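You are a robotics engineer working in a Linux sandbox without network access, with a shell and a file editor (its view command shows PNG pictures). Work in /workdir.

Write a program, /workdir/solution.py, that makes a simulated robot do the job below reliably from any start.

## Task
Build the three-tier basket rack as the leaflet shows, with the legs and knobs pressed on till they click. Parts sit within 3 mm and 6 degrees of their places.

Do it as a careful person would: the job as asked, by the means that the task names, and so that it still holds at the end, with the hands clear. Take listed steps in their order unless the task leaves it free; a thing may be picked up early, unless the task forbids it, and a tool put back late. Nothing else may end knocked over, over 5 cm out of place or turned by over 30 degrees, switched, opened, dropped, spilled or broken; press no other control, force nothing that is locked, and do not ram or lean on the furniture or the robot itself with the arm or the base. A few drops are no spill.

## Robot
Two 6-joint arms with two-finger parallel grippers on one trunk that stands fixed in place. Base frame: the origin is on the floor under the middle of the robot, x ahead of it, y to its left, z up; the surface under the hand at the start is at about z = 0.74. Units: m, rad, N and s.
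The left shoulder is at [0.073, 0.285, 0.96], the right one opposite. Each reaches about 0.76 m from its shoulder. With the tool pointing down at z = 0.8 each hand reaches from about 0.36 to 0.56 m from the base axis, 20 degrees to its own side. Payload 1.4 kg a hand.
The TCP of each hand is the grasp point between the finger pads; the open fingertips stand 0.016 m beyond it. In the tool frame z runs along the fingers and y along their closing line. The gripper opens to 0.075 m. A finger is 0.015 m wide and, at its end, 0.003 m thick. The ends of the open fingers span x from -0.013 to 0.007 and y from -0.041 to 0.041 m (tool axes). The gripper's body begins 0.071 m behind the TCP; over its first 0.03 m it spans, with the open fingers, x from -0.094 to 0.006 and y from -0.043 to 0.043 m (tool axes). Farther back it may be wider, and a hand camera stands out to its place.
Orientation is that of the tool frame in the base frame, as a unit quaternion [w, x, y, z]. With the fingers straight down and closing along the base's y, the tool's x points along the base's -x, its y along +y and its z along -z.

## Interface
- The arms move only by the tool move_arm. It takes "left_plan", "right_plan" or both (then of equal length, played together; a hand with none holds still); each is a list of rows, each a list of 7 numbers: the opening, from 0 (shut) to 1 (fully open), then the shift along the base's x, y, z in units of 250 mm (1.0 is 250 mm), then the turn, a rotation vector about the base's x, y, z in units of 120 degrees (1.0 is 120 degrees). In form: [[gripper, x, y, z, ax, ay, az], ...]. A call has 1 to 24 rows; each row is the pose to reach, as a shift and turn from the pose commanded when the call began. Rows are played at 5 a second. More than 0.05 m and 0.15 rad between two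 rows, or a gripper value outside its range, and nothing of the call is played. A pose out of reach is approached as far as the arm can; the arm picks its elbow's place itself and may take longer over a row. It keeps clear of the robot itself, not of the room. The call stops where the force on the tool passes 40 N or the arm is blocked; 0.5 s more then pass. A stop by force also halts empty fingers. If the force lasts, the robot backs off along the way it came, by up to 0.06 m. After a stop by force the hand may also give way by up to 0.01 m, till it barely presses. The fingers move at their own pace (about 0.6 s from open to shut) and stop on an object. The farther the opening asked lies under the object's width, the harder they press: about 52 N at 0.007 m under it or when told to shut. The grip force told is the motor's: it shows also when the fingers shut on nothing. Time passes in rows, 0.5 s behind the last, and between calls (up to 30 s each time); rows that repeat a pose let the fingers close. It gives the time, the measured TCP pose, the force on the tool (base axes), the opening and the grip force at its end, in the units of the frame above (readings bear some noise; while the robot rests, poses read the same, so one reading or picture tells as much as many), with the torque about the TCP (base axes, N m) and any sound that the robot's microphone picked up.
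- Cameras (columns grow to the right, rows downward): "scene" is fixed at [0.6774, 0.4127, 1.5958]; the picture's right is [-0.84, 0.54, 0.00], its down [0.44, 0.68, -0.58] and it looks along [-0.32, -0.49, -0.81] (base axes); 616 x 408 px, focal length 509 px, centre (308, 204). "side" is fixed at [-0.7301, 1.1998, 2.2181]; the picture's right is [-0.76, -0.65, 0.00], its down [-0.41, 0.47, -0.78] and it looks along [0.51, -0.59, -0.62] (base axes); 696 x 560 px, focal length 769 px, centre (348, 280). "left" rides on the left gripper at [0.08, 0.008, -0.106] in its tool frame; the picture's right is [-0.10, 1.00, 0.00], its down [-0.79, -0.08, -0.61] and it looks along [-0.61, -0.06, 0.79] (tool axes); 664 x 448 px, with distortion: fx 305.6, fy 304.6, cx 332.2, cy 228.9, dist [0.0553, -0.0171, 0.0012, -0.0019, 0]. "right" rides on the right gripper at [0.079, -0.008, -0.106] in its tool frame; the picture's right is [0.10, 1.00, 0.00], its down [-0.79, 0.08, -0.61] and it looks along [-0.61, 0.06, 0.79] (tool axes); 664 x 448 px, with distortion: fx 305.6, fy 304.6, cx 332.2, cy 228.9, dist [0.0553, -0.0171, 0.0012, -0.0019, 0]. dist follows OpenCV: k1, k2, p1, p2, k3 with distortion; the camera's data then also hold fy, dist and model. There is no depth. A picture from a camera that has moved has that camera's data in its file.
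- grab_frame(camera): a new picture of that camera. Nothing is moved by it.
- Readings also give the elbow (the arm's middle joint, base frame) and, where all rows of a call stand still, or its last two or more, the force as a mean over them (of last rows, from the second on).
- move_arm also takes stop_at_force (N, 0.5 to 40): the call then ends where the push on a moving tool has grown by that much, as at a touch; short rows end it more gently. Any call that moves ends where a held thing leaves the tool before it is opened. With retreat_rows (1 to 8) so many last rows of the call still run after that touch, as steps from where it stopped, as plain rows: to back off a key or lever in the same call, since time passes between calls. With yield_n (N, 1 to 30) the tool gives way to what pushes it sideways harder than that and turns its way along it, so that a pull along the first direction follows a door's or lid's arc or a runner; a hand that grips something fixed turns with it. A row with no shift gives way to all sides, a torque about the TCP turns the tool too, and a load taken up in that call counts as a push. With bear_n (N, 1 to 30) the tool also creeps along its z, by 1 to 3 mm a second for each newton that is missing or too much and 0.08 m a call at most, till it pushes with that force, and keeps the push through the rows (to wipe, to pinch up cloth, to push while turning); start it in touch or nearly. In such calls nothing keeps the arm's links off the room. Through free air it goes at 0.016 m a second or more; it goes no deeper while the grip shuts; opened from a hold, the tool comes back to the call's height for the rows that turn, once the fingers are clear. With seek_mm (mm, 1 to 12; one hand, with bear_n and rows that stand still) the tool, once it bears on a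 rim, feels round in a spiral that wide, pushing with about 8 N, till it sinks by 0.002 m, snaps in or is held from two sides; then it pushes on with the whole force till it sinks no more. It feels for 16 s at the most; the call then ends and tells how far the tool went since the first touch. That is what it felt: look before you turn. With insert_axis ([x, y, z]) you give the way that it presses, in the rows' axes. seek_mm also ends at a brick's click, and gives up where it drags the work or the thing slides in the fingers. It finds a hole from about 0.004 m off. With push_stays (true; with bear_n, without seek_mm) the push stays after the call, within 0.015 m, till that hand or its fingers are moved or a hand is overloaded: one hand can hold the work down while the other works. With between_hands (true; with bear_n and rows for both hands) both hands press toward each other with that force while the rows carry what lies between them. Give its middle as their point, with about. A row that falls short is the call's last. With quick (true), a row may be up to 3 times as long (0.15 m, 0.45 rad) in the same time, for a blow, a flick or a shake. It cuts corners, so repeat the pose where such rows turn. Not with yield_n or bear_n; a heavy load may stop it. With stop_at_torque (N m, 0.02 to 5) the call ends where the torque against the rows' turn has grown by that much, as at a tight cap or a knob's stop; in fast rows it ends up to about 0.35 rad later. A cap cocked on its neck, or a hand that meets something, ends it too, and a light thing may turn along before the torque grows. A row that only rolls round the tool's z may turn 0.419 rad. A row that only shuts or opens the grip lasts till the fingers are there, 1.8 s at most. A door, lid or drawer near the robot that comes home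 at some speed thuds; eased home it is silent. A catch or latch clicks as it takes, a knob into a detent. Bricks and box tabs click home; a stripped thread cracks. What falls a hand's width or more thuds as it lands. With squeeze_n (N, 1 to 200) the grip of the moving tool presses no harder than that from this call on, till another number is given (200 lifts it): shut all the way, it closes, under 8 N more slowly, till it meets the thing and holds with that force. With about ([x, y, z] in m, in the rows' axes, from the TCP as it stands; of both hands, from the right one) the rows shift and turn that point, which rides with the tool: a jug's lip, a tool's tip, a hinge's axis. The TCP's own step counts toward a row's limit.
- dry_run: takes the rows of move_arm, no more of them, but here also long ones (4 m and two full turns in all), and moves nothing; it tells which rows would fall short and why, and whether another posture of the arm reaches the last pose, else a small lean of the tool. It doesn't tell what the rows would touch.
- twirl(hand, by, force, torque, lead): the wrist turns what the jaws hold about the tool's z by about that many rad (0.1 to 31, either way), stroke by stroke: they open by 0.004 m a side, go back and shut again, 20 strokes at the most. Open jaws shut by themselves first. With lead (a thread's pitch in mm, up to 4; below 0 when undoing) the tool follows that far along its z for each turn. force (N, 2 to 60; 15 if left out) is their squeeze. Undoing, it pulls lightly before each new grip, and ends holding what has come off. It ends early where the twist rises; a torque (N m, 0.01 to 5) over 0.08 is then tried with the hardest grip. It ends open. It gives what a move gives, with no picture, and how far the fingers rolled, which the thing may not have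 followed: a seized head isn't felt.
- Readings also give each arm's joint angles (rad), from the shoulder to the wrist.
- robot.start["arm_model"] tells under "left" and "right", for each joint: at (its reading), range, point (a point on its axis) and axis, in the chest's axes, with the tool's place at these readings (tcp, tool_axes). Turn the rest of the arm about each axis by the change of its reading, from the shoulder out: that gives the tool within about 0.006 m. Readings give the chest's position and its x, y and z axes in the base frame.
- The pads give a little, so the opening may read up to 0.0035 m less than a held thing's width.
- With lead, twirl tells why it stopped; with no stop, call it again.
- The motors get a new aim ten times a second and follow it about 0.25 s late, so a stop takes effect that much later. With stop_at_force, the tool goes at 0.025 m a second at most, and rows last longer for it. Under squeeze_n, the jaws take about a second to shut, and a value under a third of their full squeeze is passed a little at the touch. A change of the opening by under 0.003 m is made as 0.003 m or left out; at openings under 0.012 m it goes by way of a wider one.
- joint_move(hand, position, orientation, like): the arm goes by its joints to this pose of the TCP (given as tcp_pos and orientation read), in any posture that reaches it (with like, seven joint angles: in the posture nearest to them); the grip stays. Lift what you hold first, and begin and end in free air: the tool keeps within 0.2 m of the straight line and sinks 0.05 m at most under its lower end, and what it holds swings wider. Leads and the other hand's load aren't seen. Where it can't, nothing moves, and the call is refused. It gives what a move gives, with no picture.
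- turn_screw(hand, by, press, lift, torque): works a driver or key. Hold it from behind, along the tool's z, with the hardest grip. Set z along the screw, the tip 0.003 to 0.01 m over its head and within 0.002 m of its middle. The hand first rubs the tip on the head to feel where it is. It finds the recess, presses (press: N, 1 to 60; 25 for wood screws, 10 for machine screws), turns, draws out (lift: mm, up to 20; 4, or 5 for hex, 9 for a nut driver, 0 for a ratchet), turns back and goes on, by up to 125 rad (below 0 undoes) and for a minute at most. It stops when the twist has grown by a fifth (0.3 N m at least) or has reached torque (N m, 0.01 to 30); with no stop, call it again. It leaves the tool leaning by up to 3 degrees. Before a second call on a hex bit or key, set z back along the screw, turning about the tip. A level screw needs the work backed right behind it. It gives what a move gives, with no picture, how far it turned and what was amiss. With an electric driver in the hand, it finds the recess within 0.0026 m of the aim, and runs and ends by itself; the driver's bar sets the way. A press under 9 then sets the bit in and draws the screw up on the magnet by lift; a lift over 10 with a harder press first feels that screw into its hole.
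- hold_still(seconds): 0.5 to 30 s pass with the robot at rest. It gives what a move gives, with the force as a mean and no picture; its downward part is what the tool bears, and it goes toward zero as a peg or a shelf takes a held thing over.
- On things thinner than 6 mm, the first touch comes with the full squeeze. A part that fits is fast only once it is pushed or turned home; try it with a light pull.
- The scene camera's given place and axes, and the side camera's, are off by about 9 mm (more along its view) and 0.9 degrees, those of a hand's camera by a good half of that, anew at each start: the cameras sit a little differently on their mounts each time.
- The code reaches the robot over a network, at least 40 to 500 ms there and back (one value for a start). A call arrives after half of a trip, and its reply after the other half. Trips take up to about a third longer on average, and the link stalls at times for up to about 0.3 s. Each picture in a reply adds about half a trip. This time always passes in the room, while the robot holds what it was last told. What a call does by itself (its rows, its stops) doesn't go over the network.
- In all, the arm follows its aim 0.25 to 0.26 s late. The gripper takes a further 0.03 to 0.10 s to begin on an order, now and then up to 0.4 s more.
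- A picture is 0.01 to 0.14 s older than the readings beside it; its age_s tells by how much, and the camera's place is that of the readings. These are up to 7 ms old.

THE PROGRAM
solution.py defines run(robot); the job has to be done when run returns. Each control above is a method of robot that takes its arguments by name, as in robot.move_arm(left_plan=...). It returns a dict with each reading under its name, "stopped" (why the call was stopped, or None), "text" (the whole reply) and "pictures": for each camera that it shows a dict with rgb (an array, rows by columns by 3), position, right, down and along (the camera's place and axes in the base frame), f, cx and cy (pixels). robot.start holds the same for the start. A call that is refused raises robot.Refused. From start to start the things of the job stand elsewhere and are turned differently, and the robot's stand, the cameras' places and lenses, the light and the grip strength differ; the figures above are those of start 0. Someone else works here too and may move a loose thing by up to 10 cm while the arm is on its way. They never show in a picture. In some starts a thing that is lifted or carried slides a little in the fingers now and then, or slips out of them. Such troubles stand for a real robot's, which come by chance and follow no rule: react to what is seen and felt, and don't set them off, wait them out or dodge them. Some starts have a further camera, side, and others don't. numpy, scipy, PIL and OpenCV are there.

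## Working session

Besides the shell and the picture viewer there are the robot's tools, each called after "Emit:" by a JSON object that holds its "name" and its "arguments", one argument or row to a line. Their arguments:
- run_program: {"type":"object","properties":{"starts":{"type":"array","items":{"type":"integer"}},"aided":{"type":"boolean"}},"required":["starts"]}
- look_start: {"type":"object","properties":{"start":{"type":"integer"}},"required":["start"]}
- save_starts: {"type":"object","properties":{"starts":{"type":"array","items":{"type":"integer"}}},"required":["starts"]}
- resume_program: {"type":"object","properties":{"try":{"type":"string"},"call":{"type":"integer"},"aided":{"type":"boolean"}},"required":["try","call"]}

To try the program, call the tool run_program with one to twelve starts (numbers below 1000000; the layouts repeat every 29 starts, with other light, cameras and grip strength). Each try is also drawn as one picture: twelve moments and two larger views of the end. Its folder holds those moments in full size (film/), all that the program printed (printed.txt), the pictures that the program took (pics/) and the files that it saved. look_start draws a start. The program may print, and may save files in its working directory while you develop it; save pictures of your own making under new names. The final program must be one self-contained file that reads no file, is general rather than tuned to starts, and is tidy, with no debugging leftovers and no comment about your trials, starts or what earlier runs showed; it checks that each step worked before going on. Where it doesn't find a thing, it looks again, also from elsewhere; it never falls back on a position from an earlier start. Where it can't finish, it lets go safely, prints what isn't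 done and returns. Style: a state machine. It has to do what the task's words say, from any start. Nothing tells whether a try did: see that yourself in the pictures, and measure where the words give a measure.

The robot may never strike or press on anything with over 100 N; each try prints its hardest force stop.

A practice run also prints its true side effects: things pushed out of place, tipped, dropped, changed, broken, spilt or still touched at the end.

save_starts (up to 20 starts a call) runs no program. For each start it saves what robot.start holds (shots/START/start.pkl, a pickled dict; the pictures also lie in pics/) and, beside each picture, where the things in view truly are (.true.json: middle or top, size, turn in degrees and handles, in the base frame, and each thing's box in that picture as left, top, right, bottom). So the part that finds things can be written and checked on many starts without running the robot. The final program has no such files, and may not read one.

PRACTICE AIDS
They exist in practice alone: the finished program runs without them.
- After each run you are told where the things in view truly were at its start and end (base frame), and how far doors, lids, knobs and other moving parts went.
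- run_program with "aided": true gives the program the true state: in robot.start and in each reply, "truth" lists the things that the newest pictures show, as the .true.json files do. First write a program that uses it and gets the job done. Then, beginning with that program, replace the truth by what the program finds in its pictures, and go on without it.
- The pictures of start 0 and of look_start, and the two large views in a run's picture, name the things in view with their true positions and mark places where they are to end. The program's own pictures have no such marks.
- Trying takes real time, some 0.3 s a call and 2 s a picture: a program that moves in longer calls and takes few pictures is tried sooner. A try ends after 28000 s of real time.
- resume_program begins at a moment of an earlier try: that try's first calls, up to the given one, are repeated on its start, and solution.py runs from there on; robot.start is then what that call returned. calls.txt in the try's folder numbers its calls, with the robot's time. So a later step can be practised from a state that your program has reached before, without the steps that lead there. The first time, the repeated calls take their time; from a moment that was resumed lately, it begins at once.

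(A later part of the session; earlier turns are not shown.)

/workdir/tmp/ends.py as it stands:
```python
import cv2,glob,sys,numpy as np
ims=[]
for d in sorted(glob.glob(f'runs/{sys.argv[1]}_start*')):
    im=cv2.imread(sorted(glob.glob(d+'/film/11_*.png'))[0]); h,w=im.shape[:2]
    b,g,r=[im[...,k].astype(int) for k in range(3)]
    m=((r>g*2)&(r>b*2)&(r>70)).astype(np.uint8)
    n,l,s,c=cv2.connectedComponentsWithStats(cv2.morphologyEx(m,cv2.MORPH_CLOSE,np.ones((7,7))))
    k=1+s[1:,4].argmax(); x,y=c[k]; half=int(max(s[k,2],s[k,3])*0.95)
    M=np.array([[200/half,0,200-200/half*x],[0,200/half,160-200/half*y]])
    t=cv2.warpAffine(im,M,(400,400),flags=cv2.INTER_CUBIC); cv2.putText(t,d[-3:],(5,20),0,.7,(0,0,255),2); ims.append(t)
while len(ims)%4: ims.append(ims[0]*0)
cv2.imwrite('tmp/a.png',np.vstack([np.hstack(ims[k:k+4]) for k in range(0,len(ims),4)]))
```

Emit:
{"name": "run_program", "arguments": {
  "starts": [244,245,246,247,248,249,250,251,252,253,254,256]
}}

```text
start 244: the program ran to its end; ended at 1243 s after 570 calls; force stops 0; side effects: none; picture: runs/040_start244/film.png
truly, at the start (base frame, m): rack basket middle [0.516, -0.242, 0.767], turned 3.0 degrees; basket divider middle [0.314, -0.46, 0.771], turned -90.0 degrees; rack basket middle [0.523, 0.096, 0.767], turned -101.0 degrees; basket divider middle [0.35, -0.46, 0.771], turned -90.0 degrees; rack basket middle [0.549, -0.47, 0.767], turned -3.0 degrees; basket divider middle [0.386, -0.46, 0.771], turned -90.0 degrees; cutlery cup middle [0.363, 0.038, 0.762], turned 112.0 degrees; cutlery cup middle [0.338, -0.197, 0.762], turned 162.0 degrees; rack leg middle [0.259, -0.106, 0.75], turned -109.0 degrees; rack leg middle [0.495, 0.306, 0.75], turned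 73.0 degrees; rack leg middle [0.586, -0.089, 0.75], turned -126.0 degrees; rack leg middle [0.347, -0.096, 0.75], turned -42.0 degrees; rack leg middle [0.327, -0.035, 0.75], turned -164.0 degrees; rack leg middle [0.364, 0.286, 0.75], turned -136.0 degrees; rack leg middle [0.351, 0.188, 0.75], turned -150.0 degrees; rack leg middle [0.423, 0.266, 0.75], turned 86.0 degrees
truly, at the end (base frame, m): rack basket middle [0.433, -0.104, 0.767], turned 81.0 degrees; basket divider middle [0.433, -0.105, 0.769], turned -9.0 degrees; rack basket middle [0.432, -0.104, 0.869], turned -99.0 degrees; basket divider middle [0.433, -0.105, 0.871], turned -9.0 degrees; rack basket middle [0.433, -0.104, 0.971], turned 81.0 degrees; basket divider middle [0.432, -0.105, 0.973], turned -9.0 degrees; cutlery cup middle [0.449, 0.004, 0.966], turned 171.0 degrees; cutlery cup middle [0.416, -0.212, 0.966], turned -9.0 degrees; rack leg middle [0.387, -0.006, 0.92], turned 119.0 degrees; rack leg middle [0.506, -0.025, 0.92], turned 114.0 degrees; rack leg middle [0.506, -0.025, 0.818], turned -38.0 degrees; rack leg middle [0.388, -0.006, 0.818], turned -151.0 degrees; rack leg middle [0.478, -0.203, 0.818], turned -79.0 degrees; rack leg middle [0.359, -0.184, 0.92], turned 120.0 degrees; rack leg middle [0.477, -0.203, 0.92], turned 117.0 degrees; rack leg middle [0.359, -0.184, 0.818], turned 122.0 degrees
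The rack is built.

start 245: the program ran to its end; ended at 1412 s after 607 calls; force stops 0; side effects: none; picture: runs/040_start245/film.png
truly, at the start (base frame, m): rack basket middle [0.511, -0.173, 0.767], turned -97.0 degrees; basket divider middle [0.383, -0.478, 0.771], turned -82.0 degrees; rack basket middle [0.631, 0.151, 0.767], turned -93.0 degrees; basket divider middle [0.419, -0.473, 0.771], turned -82.0 degrees; rack basket middle [0.578, -0.49, 0.767], turned 93.0 degrees; basket divider middle [0.454, -0.469, 0.771], turned -82.0 degrees; cutlery cup middle [0.665, -0.116, 0.762], turned 72.0 degrees; cutlery cup middle [0.348, -0.19, 0.762], turned 89.0 degrees; rack leg middle [0.33, -0.069, 0.75], turned 163.0 degrees; rack leg middle [0.338, 0.051, 0.75], turned -110.0 degrees; rack leg middle [0.5, 0.168, 0.75], turned 75.0 degrees; rack leg middle [0.434, 0.091, 0.75], turned -113.0 degrees; rack leg middle [0.444, -0.007, 0.75], turned -98.0 degrees; rack leg middle [0.376, -0.078, 0.75], turned 31.0 degrees; rack leg middle [0.429, 0.266, 0.75], turned -105.0 degrees; rack leg middle [0.368, 0.186, 0.75], turned -111.0 degrees
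truly, at the end (base frame, m): rack basket middle [0.443, -0.017, 0.767], turned -90.0 degrees; basket divider middle [0.443, -0.018, 0.769], turned 0.0 degrees; rack basket middle [0.442, -0.018, 0.869], turned -90.0 degrees; basket divider middle [0.442, -0.018, 0.871], turned 0.0 degrees; rack basket middle [0.442, -0.018, 0.971], turned 90.0 degrees; basket divider middle [0.443, -0.018, 0.973], turned 0.0 degrees; cutlery cup middle [0.443, -0.128, 0.966], turned 0.0 degrees; cutlery cup middle [0.439, 0.091, 0.966], turned -180.0 degrees; rack leg middle [0.383, -0.108, 0.92], turned 142.0 degrees; rack leg middle [0.502, 0.073, 0.818], turned 155.0 degrees; rack leg middle [0.502, 0.073, 0.92], turned 151.0 degrees; rack leg middle [0.503, -0.107, 0.92], turned -80.0 degrees; rack leg middle [0.382, 0.072, 0.818], turned -142.0 degrees; rack leg middle [0.382, 0.072, 0.92], turned -143.0 degrees; rack leg middle [0.503, -0.107, 0.818], turned 120.0 degrees; rack leg middle [0.383, -0.108, 0.818], turned 129.0 degrees
the leg in the fingers can't be made out
there is no room to grip the cup that way
The rack is built.

start 246: the program ran to its end; ended at 1292 s after 628 calls; force stops 0; side effects: none; picture: runs/040_start246/film.png
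truly, at the start (base frame, m): rack basket middle [0.56, -0.2, 0.767], turned -90.0 degrees; basket divider middle [0.409, -0.544, 0.771], turned -87.0 degrees; rack basket middle [0.619, 0.193, 0.767], turned -95.0 degrees; basket divider middle [0.445, -0.542, 0.771], turned -87.0 degrees; rack basket middle [0.706, -0.472, 0.767], turned -91.0 degrees; basket divider middle [0.481, -0.54, 0.771], turned -87.0 degrees; cutlery cup middle [0.619, -0.017, 0.762], turned -174.0 degrees; cutlery cup middle [0.4, -0.343, 0.762], turned 92.0 degrees; rack leg middle [0.427, 0.106, 0.75], turned 0.0 degrees; rack leg middle [0.421, -0.046, 0.75], turned 19.0 degrees; rack leg middle [0.374, 0.044, 0.75], turned 92.0 degrees; rack leg middle [0.523, 0.041, 0.75], turned 32.0 degrees; rack leg middle [0.421, -0.188, 0.75], turned 2.0 degrees; rack leg middle [0.497, 0.234, 0.75], turned -86.0 degrees; rack leg middle [0.441, 0.034, 0.75], turned 18.0 degrees; rack leg middle [0.708, -0.213, 0.75], turned 37.0 degrees
truly, at the end (base frame, m): rack basket middle [0.423, -0.037, 0.767], turned -92.0 degrees; basket divider middle [0.423, -0.037, 0.769], turned -2.0 degrees; rack basket middle [0.423, -0.038, 0.869], turned -92.0 degrees; basket divider middle [0.423, -0.038, 0.871], turned -2.0 degrees; rack basket middle [0.423, -0.038, 0.971], turned -92.0 degrees; basket divider middle [0.423, -0.038, 0.973], turned -1.0 degrees; cutlery cup middle [0.426, 0.071, 0.966], turned 178.0 degrees; cutlery cup middle [0.422, -0.147, 0.966], turned -2.0 degrees; rack leg middle [0.48, -0.128, 0.818], turned 110.0 degrees; rack leg middle [0.48, -0.129, 0.92], turned -58.0 degrees; rack leg middle [0.485, 0.052, 0.818], turned 160.0 degrees; rack leg middle [0.485, 0.051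, 0.92], turned -63.0 degrees; rack leg middle [0.36, -0.125, 0.818], turned -151.0 degrees; rack leg middle [0.36, -0.126, 0.92], turned -61.0 degrees; rack leg middle [0.365, 0.055, 0.818], turned -116.0 degrees; rack leg middle [0.365, 0.054, 0.92], turned -144.0 degrees
The rack is built.

start 247: the program ran to its end; ended at 1469 s after 584 calls; force stops 0; side effects: none; picture: runs/040_start247/film.png
truly, at the start (base frame, m): rack basket middle [0.528, -0.235, 0.767], turned 130.0 degrees; basket divider middle [0.334, -0.452, 0.771], turned -94.0 degrees; rack basket middle [0.649, 0.125, 0.767], turned 11.0 degrees; basket divider middle [0.37, -0.454, 0.771], turned -94.0 degrees; rack basket middle [0.644, -0.552, 0.767], turned -107.0 degrees; basket divider middle [0.405, -0.457, 0.771], turned -94.0 degrees; cutlery cup middle [0.374, -0.044, 0.762], turned 118.0 degrees; cutlery cup middle [0.357, -0.187, 0.762], turned -78.0 degrees; rack leg middle [0.409, 0.2, 0.75], turned -24.0 degrees; rack leg middle [0.387, 0.044, 0.75], turned 8.0 degrees; rack leg middle [0.533, -0.059, 0.75], turned -52.0 degrees; rack leg middle [0.469, -0.002, 0.75], turned 175.0 degrees; rack leg middle [0.473, 0.1, 0.75], turned 52.0 degrees; rack leg middle [0.301, 0.04, 0.75], turned -96.0 degrees; rack leg middle [0.501, 0.256, 0.75], turned -174.0 degrees; rack leg middle [0.6, -0.007, 0.75], turned -15.0 degrees
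truly, at the end (base frame, m): rack basket middle [0.446, -0.083, 0.767], turned 99.0 degrees; basket divider middle [0.446, -0.083, 0.769], turned 9.0 degrees; rack basket middle [0.445, -0.083, 0.869], turned -81.0 degrees; basket divider middle [0.445, -0.083, 0.871], turned 9.0 degrees; rack basket middle [0.445, -0.084, 0.971], turned -81.0 degrees; basket divider middle [0.446, -0.083, 0.973], turned 9.0 degrees; cutlery cup middle [0.428, 0.024, 0.966], turned -171.0 degrees; cutlery cup middle [0.462, -0.192, 0.966], turned 9.0 degrees; rack leg middle [0.4, -0.181, 0.92], turned 126.0 degrees; rack leg middle [0.491, 0.015, 0.818], turned 130.0 degrees; rack leg middle [0.518, -0.163, 0.92], turned -116.0 degrees; rack leg middle [0.372, -0.003, 0.818], turned 159.0 degrees; rack leg middle [0.49, 0.015, 0.92], turned 150.0 degrees; rack leg middle [0.4, -0.181, 0.818], turned 128.0 degrees; rack leg middle [0.372, -0.004, 0.92], turned 141.0 degrees; rack leg middle [0.519, -0.163, 0.818], turned -140.0 degrees
the cup can't be made out where it was
The rack is built.

start 248: the program ran to its end; ended at 1293 s after 593 calls; force stops 0; side effects: none; picture: runs/040_start248/film.png
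truly, at the start (base frame, m): rack basket middle [0.506, -0.058, 0.767], turned -173.0 degrees; basket divider middle [0.38, -0.446, 0.771], turned -116.0 degrees; rack basket middle [0.679, 0.209, 0.767], turned 76.0 degrees; basket divider middle [0.413, -0.462, 0.771], turned -116.0 degrees; rack basket middle [0.598, -0.449, 0.767], turned -93.0 degrees; basket divider middle [0.445, -0.477, 0.771], turned -116.0 degrees; cutlery cup middle [0.436, -0.235, 0.762], turned 136.0 degrees; cutlery cup middle [0.675, -0.01, 0.762], turned -131.0 degrees; rack leg middle [0.332, -0.007, 0.75], turned -11.0 degrees; rack leg middle [0.355, 0.106, 0.75], turned -113.0 degrees; rack leg middle [0.462, 0.168, 0.75], turned -2.0 degrees; rack leg middle [0.469, 0.302, 0.75], turned -164.0 degrees; rack leg middle [0.488, 0.064, 0.75], turned 63.0 degrees; rack leg middle [0.378, 0.245, 0.75], turned 112.0 degrees; rack leg middle [0.351, 0.398, 0.75], turned 97.0 degrees; rack leg middle [0.566, 0.055, 0.75], turned -7.0 degrees
truly, at the end (base frame, m): rack basket middle [0.469, -0.019, 0.767], turned 90.0 degrees; basket divider middle [0.47, -0.018, 0.769], turned 180.0 degrees; rack basket middle [0.469, -0.019, 0.869], turned 90.0 degrees; basket divider middle [0.469, -0.02, 0.973], turned 180.0 degrees; rack basket middle [0.469, -0.019, 0.971], turned -90.0 degrees; basket divider middle [0.469, -0.019, 0.871], turned 180.0 degrees; cutlery cup middle [0.467, -0.129, 0.966], turned 0.0 degrees; cutlery cup middle [0.468, 0.09, 0.966], turned 180.0 degrees; rack leg middle [0.529, -0.109, 0.818], turned 108.0 degrees; rack leg middle [0.409, -0.108, 0.818], turned 128.0 degrees; rack leg middle [0.409, 0.072, 0.92], turned -37.0 degrees; rack leg middle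 [0.528, -0.109, 0.92], turned -72.0 degrees; rack leg middle [0.41, 0.072, 0.818], turned -120.0 degrees; rack leg middle [0.529, 0.071, 0.92], turned 151.0 degrees; rack leg middle [0.53, 0.071, 0.818], turned 153.0 degrees; rack leg middle [0.408, -0.108, 0.92], turned 119.0 degrees
the cup can't be made out where it was
there is no room to grip the leg that way
there is no room to grip the cup that way
the leg has slid in the fingers
there is no room to grip the basket that way
The rack is built.

start 249: the program ran to its end; ended at 1493 s after 682 calls; force stops 0; side effects: none; picture: runs/040_start249/film.png
truly, at the start (base frame, m): rack basket middle [0.661, -0.063, 0.767], turned 92.0 degrees; basket divider middle [0.44, -0.342, 0.771], turned -103.0 degrees; rack basket middle [0.685, 0.174, 0.767], turned -178.0 degrees; basket divider middle [0.475, -0.35, 0.771], turned -103.0 degrees; rack basket middle [0.752, -0.393, 0.767], turned -129.0 degrees; basket divider middle [0.51, -0.359, 0.771], turned -103.0 degrees; cutlery cup middle [0.53, 0.155, 0.762], turned -58.0 degrees; cutlery cup middle [0.512, -0.217, 0.762], turned 173.0 degrees; rack leg middle [0.464, 0.421, 0.75], turned 114.0 degrees; rack leg middle [0.577, 0.308, 0.75], turned 27.0 degrees; rack leg middle [0.4, 0.178, 0.75], turned 75.0 degrees; rack leg middle [0.482, 0.28, 0.75], turned 135.0 degrees; rack leg middle [0.46, -0.034, 0.75], turned 159.0 degrees; rack leg middle [0.441, 0.354, 0.75], turned -178.0 degrees; rack leg middle [0.656, 0.358, 0.75], turned -91.0 degrees; rack leg middle [0.482, -0.127, 0.75], turned -52.0 degrees
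truly, at the end (base frame, m): rack basket middle [0.479, -0.027, 0.767], turned 87.0 degrees; basket divider middle [0.48, -0.027, 0.769], turned 177.0 degrees; rack basket middle [0.479, -0.027, 0.869], turned 87.0 degrees; basket divider middle [0.479, -0.027, 0.871], turned 177.0 degrees; rack basket middle [0.479, -0.028, 0.971], turned -93.0 degrees; basket divider middle [0.48, -0.027, 0.973], turned 177.0 degrees; cutlery cup middle [0.482, 0.082, 0.966], turned 177.0 degrees; cutlery cup middle [0.475, -0.137, 0.966], turned -3.0 degrees; rack leg middle [0.543, 0.06, 0.818], turned 146.0 degrees; rack leg middle [0.415, -0.114, 0.818], turned 118.0 degrees; rack leg middle [0.543, 0.06, 0.92], turned 129.0 degrees; rack leg middle [0.535, -0.12, 0.92], turned -72.0 degrees; rack leg middle [0.535, -0.12, 0.818], turned -149.0 degrees; rack leg middle [0.424, 0.066, 0.818], turned 137.0 degrees; rack leg middle [0.415, -0.114, 0.92], turned -157.0 degrees; rack leg middle [0.423, 0.066, 0.92], turned -134.0 degrees
the knob can't be made out where it was
the leg has slid in the fingers
The rack is built.

start 250: the program ran to its end; ended at 1606 s after 704 calls; force stops 0; side effects: none; picture: runs/040_start250/film.png
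truly, at the start (base frame, m): rack basket middle [0.51, -0.1, 0.767], turned -90.0 degrees; basket divider middle [0.35, -0.392, 0.771], turned -104.0 degrees; rack basket middle [0.627, 0.252, 0.767], turned -64.0 degrees; basket divider middle [0.385, -0.401, 0.771], turned -104.0 degrees; rack basket middle [0.596, -0.426, 0.767], turned -103.0 degrees; basket divider middle [0.42, -0.409, 0.771], turned -104.0 degrees; cutlery cup middle [0.398, -0.008, 0.762], turned 81.0 degrees; cutlery cup middle [0.393, -0.205, 0.762], turned -88.0 degrees; rack leg middle [0.337, -0.033, 0.75], turned -97.0 degrees; rack leg middle [0.368, 0.266, 0.75], turned -30.0 degrees; rack leg middle [0.451, 0.096, 0.75], turned 175.0 degrees; rack leg middle [0.554, 0.04, 0.75], turned 7.0 degrees; rack leg middle [0.373, 0.17, 0.75], turned -138.0 degrees; rack leg middle [0.677, 0.043, 0.75], turned 173.0 degrees; rack leg middle [0.657, -0.101, 0.75], turned -17.0 degrees; rack leg middle [0.677, -0.029, 0.75], turned -23.0 degrees
truly, at the end (base frame, m): rack basket middle [0.465, -0.038, 0.767], turned -91.0 degrees; basket divider middle [0.466, -0.038, 0.769], turned -1.0 degrees; rack basket middle [0.465, -0.038, 0.869], turned -91.0 degrees; basket divider middle [0.465, -0.039, 0.871], turned -1.0 degrees; rack basket middle [0.466, -0.039, 0.971], turned -91.0 degrees; basket divider middle [0.466, -0.039, 0.973], turned -1.0 degrees; cutlery cup middle [0.464, -0.148, 0.966], turned -1.0 degrees; cutlery cup middle [0.468, 0.071, 0.966], turned 179.0 degrees; rack leg middle [0.523, -0.13, 0.92], turned 50.0 degrees; rack leg middle [0.528, 0.051, 0.818], turned 146.0 degrees; rack leg middle [0.523, -0.129, 0.818], turned 108.0 degrees; rack leg middle [0.408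, 0.053, 0.818], turned 120.0 degrees; rack leg middle [0.403, -0.127, 0.818], turned 128.0 degrees; rack leg middle [0.403, -0.127, 0.92], turned 144.0 degrees; rack leg middle [0.407, 0.053, 0.92], turned -128.0 degrees; rack leg middle [0.527, 0.05, 0.92], turned -70.0 degrees
there is no room to grip the leg that way
there is no room to grip the leg that way
there is no room to grip the leg that way
the leg has slid in the fingers
the knob doesn't click
The rack is built.

start 251: the program ran to its end; ended at 1495 s after 637 calls; force stops 0; side effects: none; picture: runs/040_start251/film.png
truly, at the start (base frame, m): rack basket middle [0.423, 0.06, 0.767], turned 92.0 degrees; basket divider middle [0.358, -0.289, 0.771], turned -95.0 degrees; rack basket middle [0.601, 0.344, 0.767], turned 2.0 degrees; basket divider middle [0.394, -0.292, 0.771], turned -95.0 degrees; rack basket middle [0.598, -0.237, 0.767], turned 99.0 degrees; basket divider middle [0.43, -0.295, 0.771], turned -95.0 degrees; cutlery cup middle [0.276, -0.1, 0.762], turned -136.0 degrees; cutlery cup middle [0.583, -0.049, 0.762], turned -158.0 degrees; rack leg middle [0.438, 0.192, 0.75], turned 34.0 degrees; rack leg middle [0.583, 0.174, 0.75], turned 70.0 degrees; rack leg middle [0.365, 0.425, 0.75], turned -4.0 degrees; rack leg middle [0.349, -0.088, 0.75], turned 143.0 degrees; rack leg middle [0.388, 0.362, 0.75], turned 1.0 degrees; rack leg middle [0.487, 0.207, 0.75], turned 170.0 degrees; rack leg middle [0.603, 0.012, 0.75], turned 6.0 degrees; rack leg middle [0.545, 0.077, 0.75], turned -112.0 degrees
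truly, at the end (base frame, m): rack basket middle [0.417, 0.05, 0.767], turned 89.0 degrees; basket divider middle [0.417, 0.05, 0.769], turned 179.0 degrees; rack basket middle [0.417, 0.05, 0.869], turned -91.0 degrees; basket divider middle [0.417, 0.051, 0.973], turned 179.0 degrees; rack basket middle [0.417, 0.051, 0.971], turned 89.0 degrees; basket divider middle [0.416, 0.05, 0.871], turned 179.0 degrees; cutlery cup middle [0.415, -0.059, 0.966], turned -1.0 degrees; cutlery cup middle [0.419, 0.16, 0.966], turned 179.0 degrees; rack leg middle [0.475, -0.041, 0.818], turned -65.0 degrees; rack leg middle [0.359, 0.141, 0.92], turned 160.0 degrees; rack leg middle [0.359, 0.141, 0.818], turned 106.0 degrees; rack leg middle [0.355, -0.039, 0.92], turned 45.0 degrees; rack leg middle [0.479, 0.139, 0.92], turned 157.0 degrees; rack leg middle [0.475, -0.041, 0.92], turned 148.0 degrees; rack leg middle [0.355, -0.039, 0.818], turned 133.0 degrees; rack leg middle [0.479, 0.139, 0.818], turned -56.0 degrees
there is no room to grip the leg that way
there is no room to grip the leg that way
the knob has slid in the fingers
the knob can't be made out where it was
The rack is built.

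start 252: the program ran to its end; ended at 1569 s after 693 calls; force stops 0; side effects: none; picture: runs/040_start252/film.png
truly, at the start (base frame, m): rack basket middle [0.51, 0.0, 0.767], turned -90.0 degrees; basket divider middle [0.391, -0.25, 0.771], turned -113.0 degrees; rack basket middle [0.601, 0.239, 0.767], turned -74.0 degrees; basket divider middle [0.424, -0.264, 0.771], turned -113.0 degrees; rack basket middle [0.634, -0.287, 0.767], turned 92.0 degrees; basket divider middle [0.457, -0.278, 0.771], turned -113.0 degrees; cutlery cup middle [0.367, -0.001, 0.762], turned 15.0 degrees; cutlery cup middle [0.393, 0.153, 0.762], turned 32.0 degrees; rack leg middle [0.328, 0.304, 0.75], turned 164.0 degrees; rack leg middle [0.382, 0.495, 0.75], turned -125.0 degrees; rack leg middle [0.477, 0.437, 0.75], turned -61.0 degrees; rack leg middle [0.355, 0.241, 0.75], turned -19.0 degrees; rack leg middle [0.463, 0.175, 0.75], turned 82.0 degrees; rack leg middle [0.683, 0.06, 0.75], turned 57.0 degrees; rack leg middle [0.652, -0.022, 0.75], turned -130.0 degrees; rack leg middle [0.373, 0.379, 0.75], turned -47.0 degrees
truly, at the end (base frame, m): rack basket middle [0.425, 0.012, 0.767], turned -91.0 degrees; basket divider middle [0.425, 0.012, 0.769], turned 179.0 degrees; rack basket middle [0.424, 0.011, 0.869], turned -91.0 degrees; basket divider middle [0.425, 0.011, 0.871], turned 179.0 degrees; rack basket middle [0.424, 0.011, 0.971], turned 89.0 degrees; basket divider middle [0.424, 0.011, 0.973], turned 179.0 degrees; cutlery cup middle [0.423, -0.098, 0.966], turned -1.0 degrees; cutlery cup middle [0.426, 0.12, 0.966], turned 179.0 degrees; rack leg middle [0.486, 0.101, 0.818], turned -51.0 degrees; rack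 leg middle [0.364, -0.078, 0.818], turned -49.0 degrees; rack leg middle [0.363, -0.078, 0.92], turned 130.0 degrees; rack leg middle [0.483, -0.079, 0.92], turned 129.0 degrees; rack leg middle [0.366, 0.102, 0.818], turned -43.0 degrees; rack leg middle [0.484, -0.079, 0.818], turned 110.0 degrees; rack leg middle [0.366, 0.102, 0.92], turned 57.0 degrees; rack leg middle [0.486, 0.101, 0.92], turned 158.0 degrees
there is no room to grip the leg that way
the leg can't be made out where it was
The rack is built.

start 253: the program ran to its end; ended at 1386 s after 611 calls; force stops 3, the hardest at 40 N; side effects: none; picture: runs/040_start253/film.png
truly, at the start (base frame, m): rack basket middle [0.607, -0.016, 0.767], turned 11.0 degrees; basket divider middle [0.364, -0.41, 0.771], turned -90.0 degrees; rack basket middle [0.638, 0.261, 0.767], turned 64.0 degrees; basket divider middle [0.4, -0.41, 0.771], turned -90.0 degrees; rack basket middle [0.621, -0.387, 0.767], turned 21.0 degrees; basket divider middle [0.436, -0.41, 0.771], turned -90.0 degrees; cutlery cup middle [0.389, 0.25, 0.762], turned -74.0 degrees; cutlery cup middle [0.397, -0.063, 0.762], turned 1.0 degrees; rack leg middle [0.439, 0.387, 0.75], turned 94.0 degrees; rack leg middle [0.478, 0.217, 0.75], turned 34.0 degrees; rack leg middle [0.399, 0.173, 0.75], turned -19.0 degrees; rack leg middle [0.577, 0.112, 0.75], turned -178.0 degrees; rack leg middle [0.389, 0.114, 0.75], turned 159.0 degrees; rack leg middle [0.339, 0.371, 0.75], turned 33.0 degrees; rack leg middle [0.373, 0.033, 0.75], turned -58.0 degrees; rack leg middle [0.491, 0.297, 0.75], turned -36.0 degrees
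truly, at the end (base frame, m): rack basket middle [0.437, -0.047, 0.767], turned -91.0 degrees; basket divider middle [0.437, -0.047, 0.769], turned -1.0 degrees; rack basket middle [0.436, -0.047, 0.869], turned 89.0 degrees; basket divider middle [0.436, -0.047, 0.871], turned -1.0 degrees; rack basket middle [0.436, -0.048, 0.971], turned 89.0 degrees; basket divider middle [0.435, -0.048, 0.973], turned -1.0 degrees; cutlery cup middle [0.439, 0.062, 0.966], turned 179.0 degrees; cutlery cup middle [0.434, -0.157, 0.966], turned -1.0 degrees; rack leg middle [0.376, -0.136, 0.818], turned 130.0 degrees; rack leg middle [0.498, 0.042, 0.92], turned 10.0 degrees; rack leg middle [0.378, 0.044, 0.818], turned 51.0 degrees; rack leg middle [0.375, -0.136, 0.92], turned 41.0 degrees; rack leg middle [0.496, -0.138, 0.818], turned -161.0 degrees; rack leg middle [0.498, 0.042, 0.818], turned 151.0 degrees; rack leg middle [0.378, 0.044, 0.92], turned -28.0 degrees; rack leg middle [0.495, -0.138, 0.92], turned 21.0 degrees
the knob can't be made out where it was
the leg has slid in the fingers
there is no room to grip the knob that way
the fingers didn't get the knob
there is no room to grip the knob that way
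the cup can't be made out where it was
The rack is built.

start 254: the program ran to its end; ended at 1196 s after 563 calls; force stops 0; side effects: none; picture: runs/040_start254/film.png
truly, at the start (base frame, m): rack basket middle [0.588, -0.005, 0.767], turned -84.0 degrees; basket divider middle [0.373, -0.309, 0.771], turned -91.0 degrees; rack basket middle [0.587, 0.245, 0.767], turned 161.0 degrees; basket divider middle [0.409, -0.31, 0.771], turned -91.0 degrees; rack basket middle [0.618, -0.384, 0.767], turned 140.0 degrees; basket divider middle [0.445, -0.311, 0.771], turned -91.0 degrees; cutlery cup middle [0.385, 0.052, 0.762], turned -86.0 degrees; cutlery cup middle [0.454, -0.118, 0.762], turned 33.0 degrees; rack leg middle [0.4, 0.295, 0.75], turned -4.0 degrees; rack leg middle [0.363, 0.157, 0.75], turned 178.0 degrees; rack leg middle [0.508, 0.423, 0.75], turned 51.0 degrees; rack leg middle [0.409, 0.223, 0.75], turned -72.0 degrees; rack leg middle [0.426, 0.513, 0.75], turned 70.0 degrees; rack leg middle [0.325, 0.29, 0.75], turned 39.0 degrees; rack leg middle [0.35, 0.442, 0.75], turned 150.0 degrees; rack leg middle [0.386, 0.363, 0.75], turned 1.0 degrees
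truly, at the end (base frame, m): rack basket middle [0.422, -0.009, 0.767], turned -90.0 degrees; basket divider middle [0.422, -0.009, 0.769], turned 0.0 degrees; rack basket middle [0.421, -0.009, 0.869], turned 90.0 degrees; basket divider middle [0.421, -0.01, 0.973], turned 0.0 degrees; rack basket middle [0.421, -0.01, 0.971], turned -90.0 degrees; basket divider middle [0.421, -0.009, 0.871], turned 0.0 degrees; cutlery cup middle [0.422, -0.119, 0.966], turned 0.0 degrees; cutlery cup middle [0.422, 0.1, 0.966], turned -180.0 degrees; rack leg middle [0.481, 0.081, 0.92], turned 70.0 degrees; rack leg middle [0.482, -0.099, 0.92], turned -70.0 degrees; rack leg middle [0.361, 0.081, 0.92], turned -71.0 degrees; rack leg middle [0.481, 0.082, 0.818], turned 128.0 degrees; rack leg middle [0.362, -0.099, 0.92], turned 150.0 degrees; rack leg middle [0.362, -0.099, 0.818], turned 122.0 degrees; rack leg middle [0.482, -0.098, 0.818], turned 126.0 degrees; rack leg middle [0.361, 0.081, 0.818], turned 111.0 degrees
The rack is built.

start 256: the program ran to its end; ended at 1779 s after 691 calls; force stops 0; side effects: none; picture: runs/040_start256/film.png
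truly, at the start (base frame, m): rack basket middle [0.607, -0.115, 0.767], turned 162.0 degrees; basket divider middle [0.452, -0.298, 0.771], turned -91.0 degrees; rack basket middle [0.634, 0.23, 0.767], turned 79.0 degrees; basket divider middle [0.488, -0.299, 0.771], turned -91.0 degrees; rack basket middle [0.751, -0.336, 0.767], turned -14.0 degrees; basket divider middle [0.524, -0.299, 0.771], turned -91.0 degrees; cutlery cup middle [0.432, 0.264, 0.762], turned 65.0 degrees; cutlery cup middle [0.405, -0.155, 0.762], turned -170.0 degrees; rack leg middle [0.373, 0.161, 0.75], turned -46.0 degrees; rack leg middle [0.44, 0.106, 0.75], turned 176.0 degrees; rack leg middle [0.518, 0.05, 0.75], turned 1.0 degrees; rack leg middle [0.72, 0.426, 0.75], turned 128.0 degrees; rack leg middle [0.348, 0.286, 0.75], turned 144.0 degrees; rack leg middle [0.35, 0.076, 0.75], turned -120.0 degrees; rack leg middle [0.533, 0.413, 0.75], turned -120.0 degrees; rack leg middle [0.706, 0.074, 0.75], turned 149.0 degrees
truly, at the end (base frame, m): rack basket middle [0.456, -0.035, 0.767], turned 90.0 degrees; basket divider middle [0.455, -0.036, 0.769], turned -180.0 degrees; rack basket middle [0.455, -0.035, 0.869], turned 90.0 degrees; basket divider middle [0.455, -0.036, 0.871], turned -180.0 degrees; rack basket middle [0.455, -0.035, 0.971], turned 90.0 degrees; basket divider middle [0.456, -0.035, 0.973], turned -180.0 degrees; cutlery cup middle [0.457, 0.074, 0.966], turned -180.0 degrees; cutlery cup middle [0.456, -0.144, 0.966], turned 0.0 degrees; rack leg middle [0.515, -0.125, 0.92], turned 51.0 degrees; rack leg middle [0.516, -0.125, 0.818], turned 112.0 degrees; rack leg middle [0.395, 0.054, 0.92], turned 107.0 degrees; rack leg middle [0.395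, -0.126, 0.92], turned -84.0 degrees; rack leg middle [0.395, 0.054, 0.818], turned -53.0 degrees; rack leg middle [0.396, -0.126, 0.818], turned 131.0 degrees; rack leg middle [0.515, 0.055, 0.92], turned 137.0 degrees; rack leg middle [0.515, 0.055, 0.818], turned -151.0 degrees
there is no way to bring a red basket to its place
The rack is built.
```

```bash
cd /workdir && cmp solution.py snaps/solution_final040.py && echo same && python3 tmp/ends.py 040 && ls runs | tail -15 && wc solution.py
```

```text
same
039_start516
039_start545
039_start574
040_start244
040_start245
040_start246
040_start247
040_start248
040_start249
040_start250
040_start251
040_start252
040_start253
040_start254
040_start256
  3237  20535 166397 solution.py
```

View /workdir/tmp/a.png

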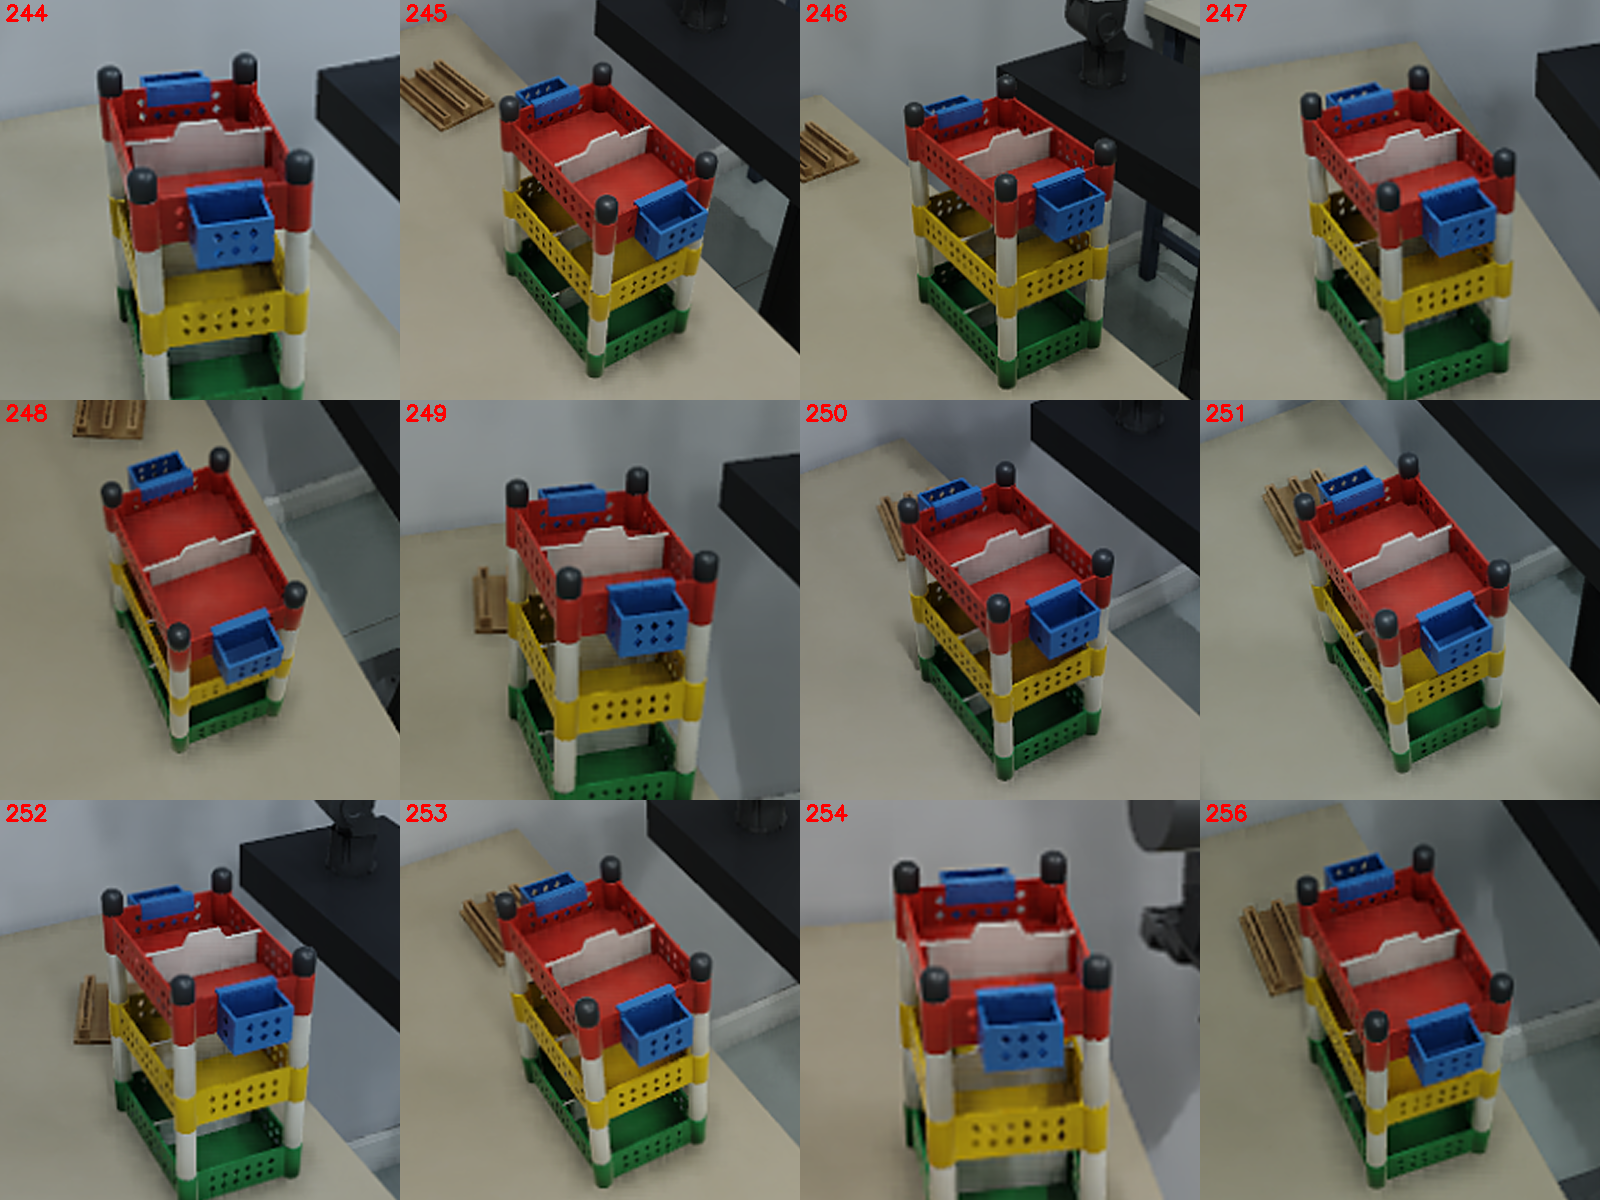

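```bash
cd /workdir && cat tmp/ends.py; ls runs/040_start253; grep -n -i "stop" runs/040_start253/calls.txt | head -30; cat runs/040_start253/printed.txt
```

```text
import cv2,glob,sys,numpy as np
ims=[]
for d in sorted(glob.glob(f'runs/{sys.argv[1]}_start*')):
    im=cv2.imread(sorted(glob.glob(d+'/film/11_*.png'))[0]); h,w=im.shape[:2]
    b,g,r=[im[...,k].astype(int) for k in range(3)]
    m=((r>g*2)&(r>b*2)&(r>70)).astype(np.uint8)
    n,l,s,c=cv2.connectedComponentsWithStats(cv2.morphologyEx(m,cv2.MORPH_CLOSE,np.ones((7,7))))
    k=1+s[1:,4].argmax(); x,y=c[k]; half=int(max(s[k,2],s[k,3])*0.95)
    M=np.array([[200/half,0,200-200/half*x],[0,200/half,160-200/half*y]])
    t=cv2.warpAffine(im,M,(400,400),flags=cv2.INTER_CUBIC); cv2.putText(t,d[-3:],(5,20),0,.7,(0,0,255),2); ims.append(t)
while len(ims)%4: ims.append(ims[0]*0)
cv2.imwrite('tmp/a.png',np.vstack([np.hstack(ims[k:k+4]) for k in range(0,len(ims),4)]))
calls.txt
film
film.png
pics
printed.txt
solution.py
the knob can't be made out where it was
the leg has slid in the fingers
there is no room to grip the knob that way
the fingers didn't get the knob
there is no room to grip the knob that way
the cup can't be made out where it was
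The rack is built.
```

```bash
cd /workdir && cat tmp/p.py; head -5 runs/040_start253/calls.txt; wc -l runs/040_start253/calls.txt; grep -n -i -E "force|block|halt" runs/040_start253/calls.txt | grep -v -E "stop_at_force" | head -20
```

```text
import sys,glob,os
from PIL import Image, ImageDraw
run=sys.argv[1]; a,b=int(sys.argv[2]),int(sys.argv[3])
fs=[f for f in sorted(glob.glob(f'runs/{run}/pics/*.png')) if a<=int(os.path.basename(f).split('_')[0])<=b]
n=len(fs); C=4 if n>6 else 3 if n>4 else 2
W,H=(498,336) if C==4 else (664,448)
im=Image.new('RGB',(W*C,H*((n+C-1)//C)))
for i,f in enumerate(fs):
    p=Image.open(f).convert('RGB').resize((W,H))
    ImageDraw.Draw(p).text((5,5),os.path.basename(f),fill=(255,0,0))
    im.paste(p,((i%C)*W,(i//C)*H))
im.save('tmp/a.png')
1 0.2 s grab_frame
2 2.6 s move_arm
3 4.8 s move_arm
4 5.1 s grab_frame
5 5.4 s grab_frame
611 runs/040_start253/calls.txt
```

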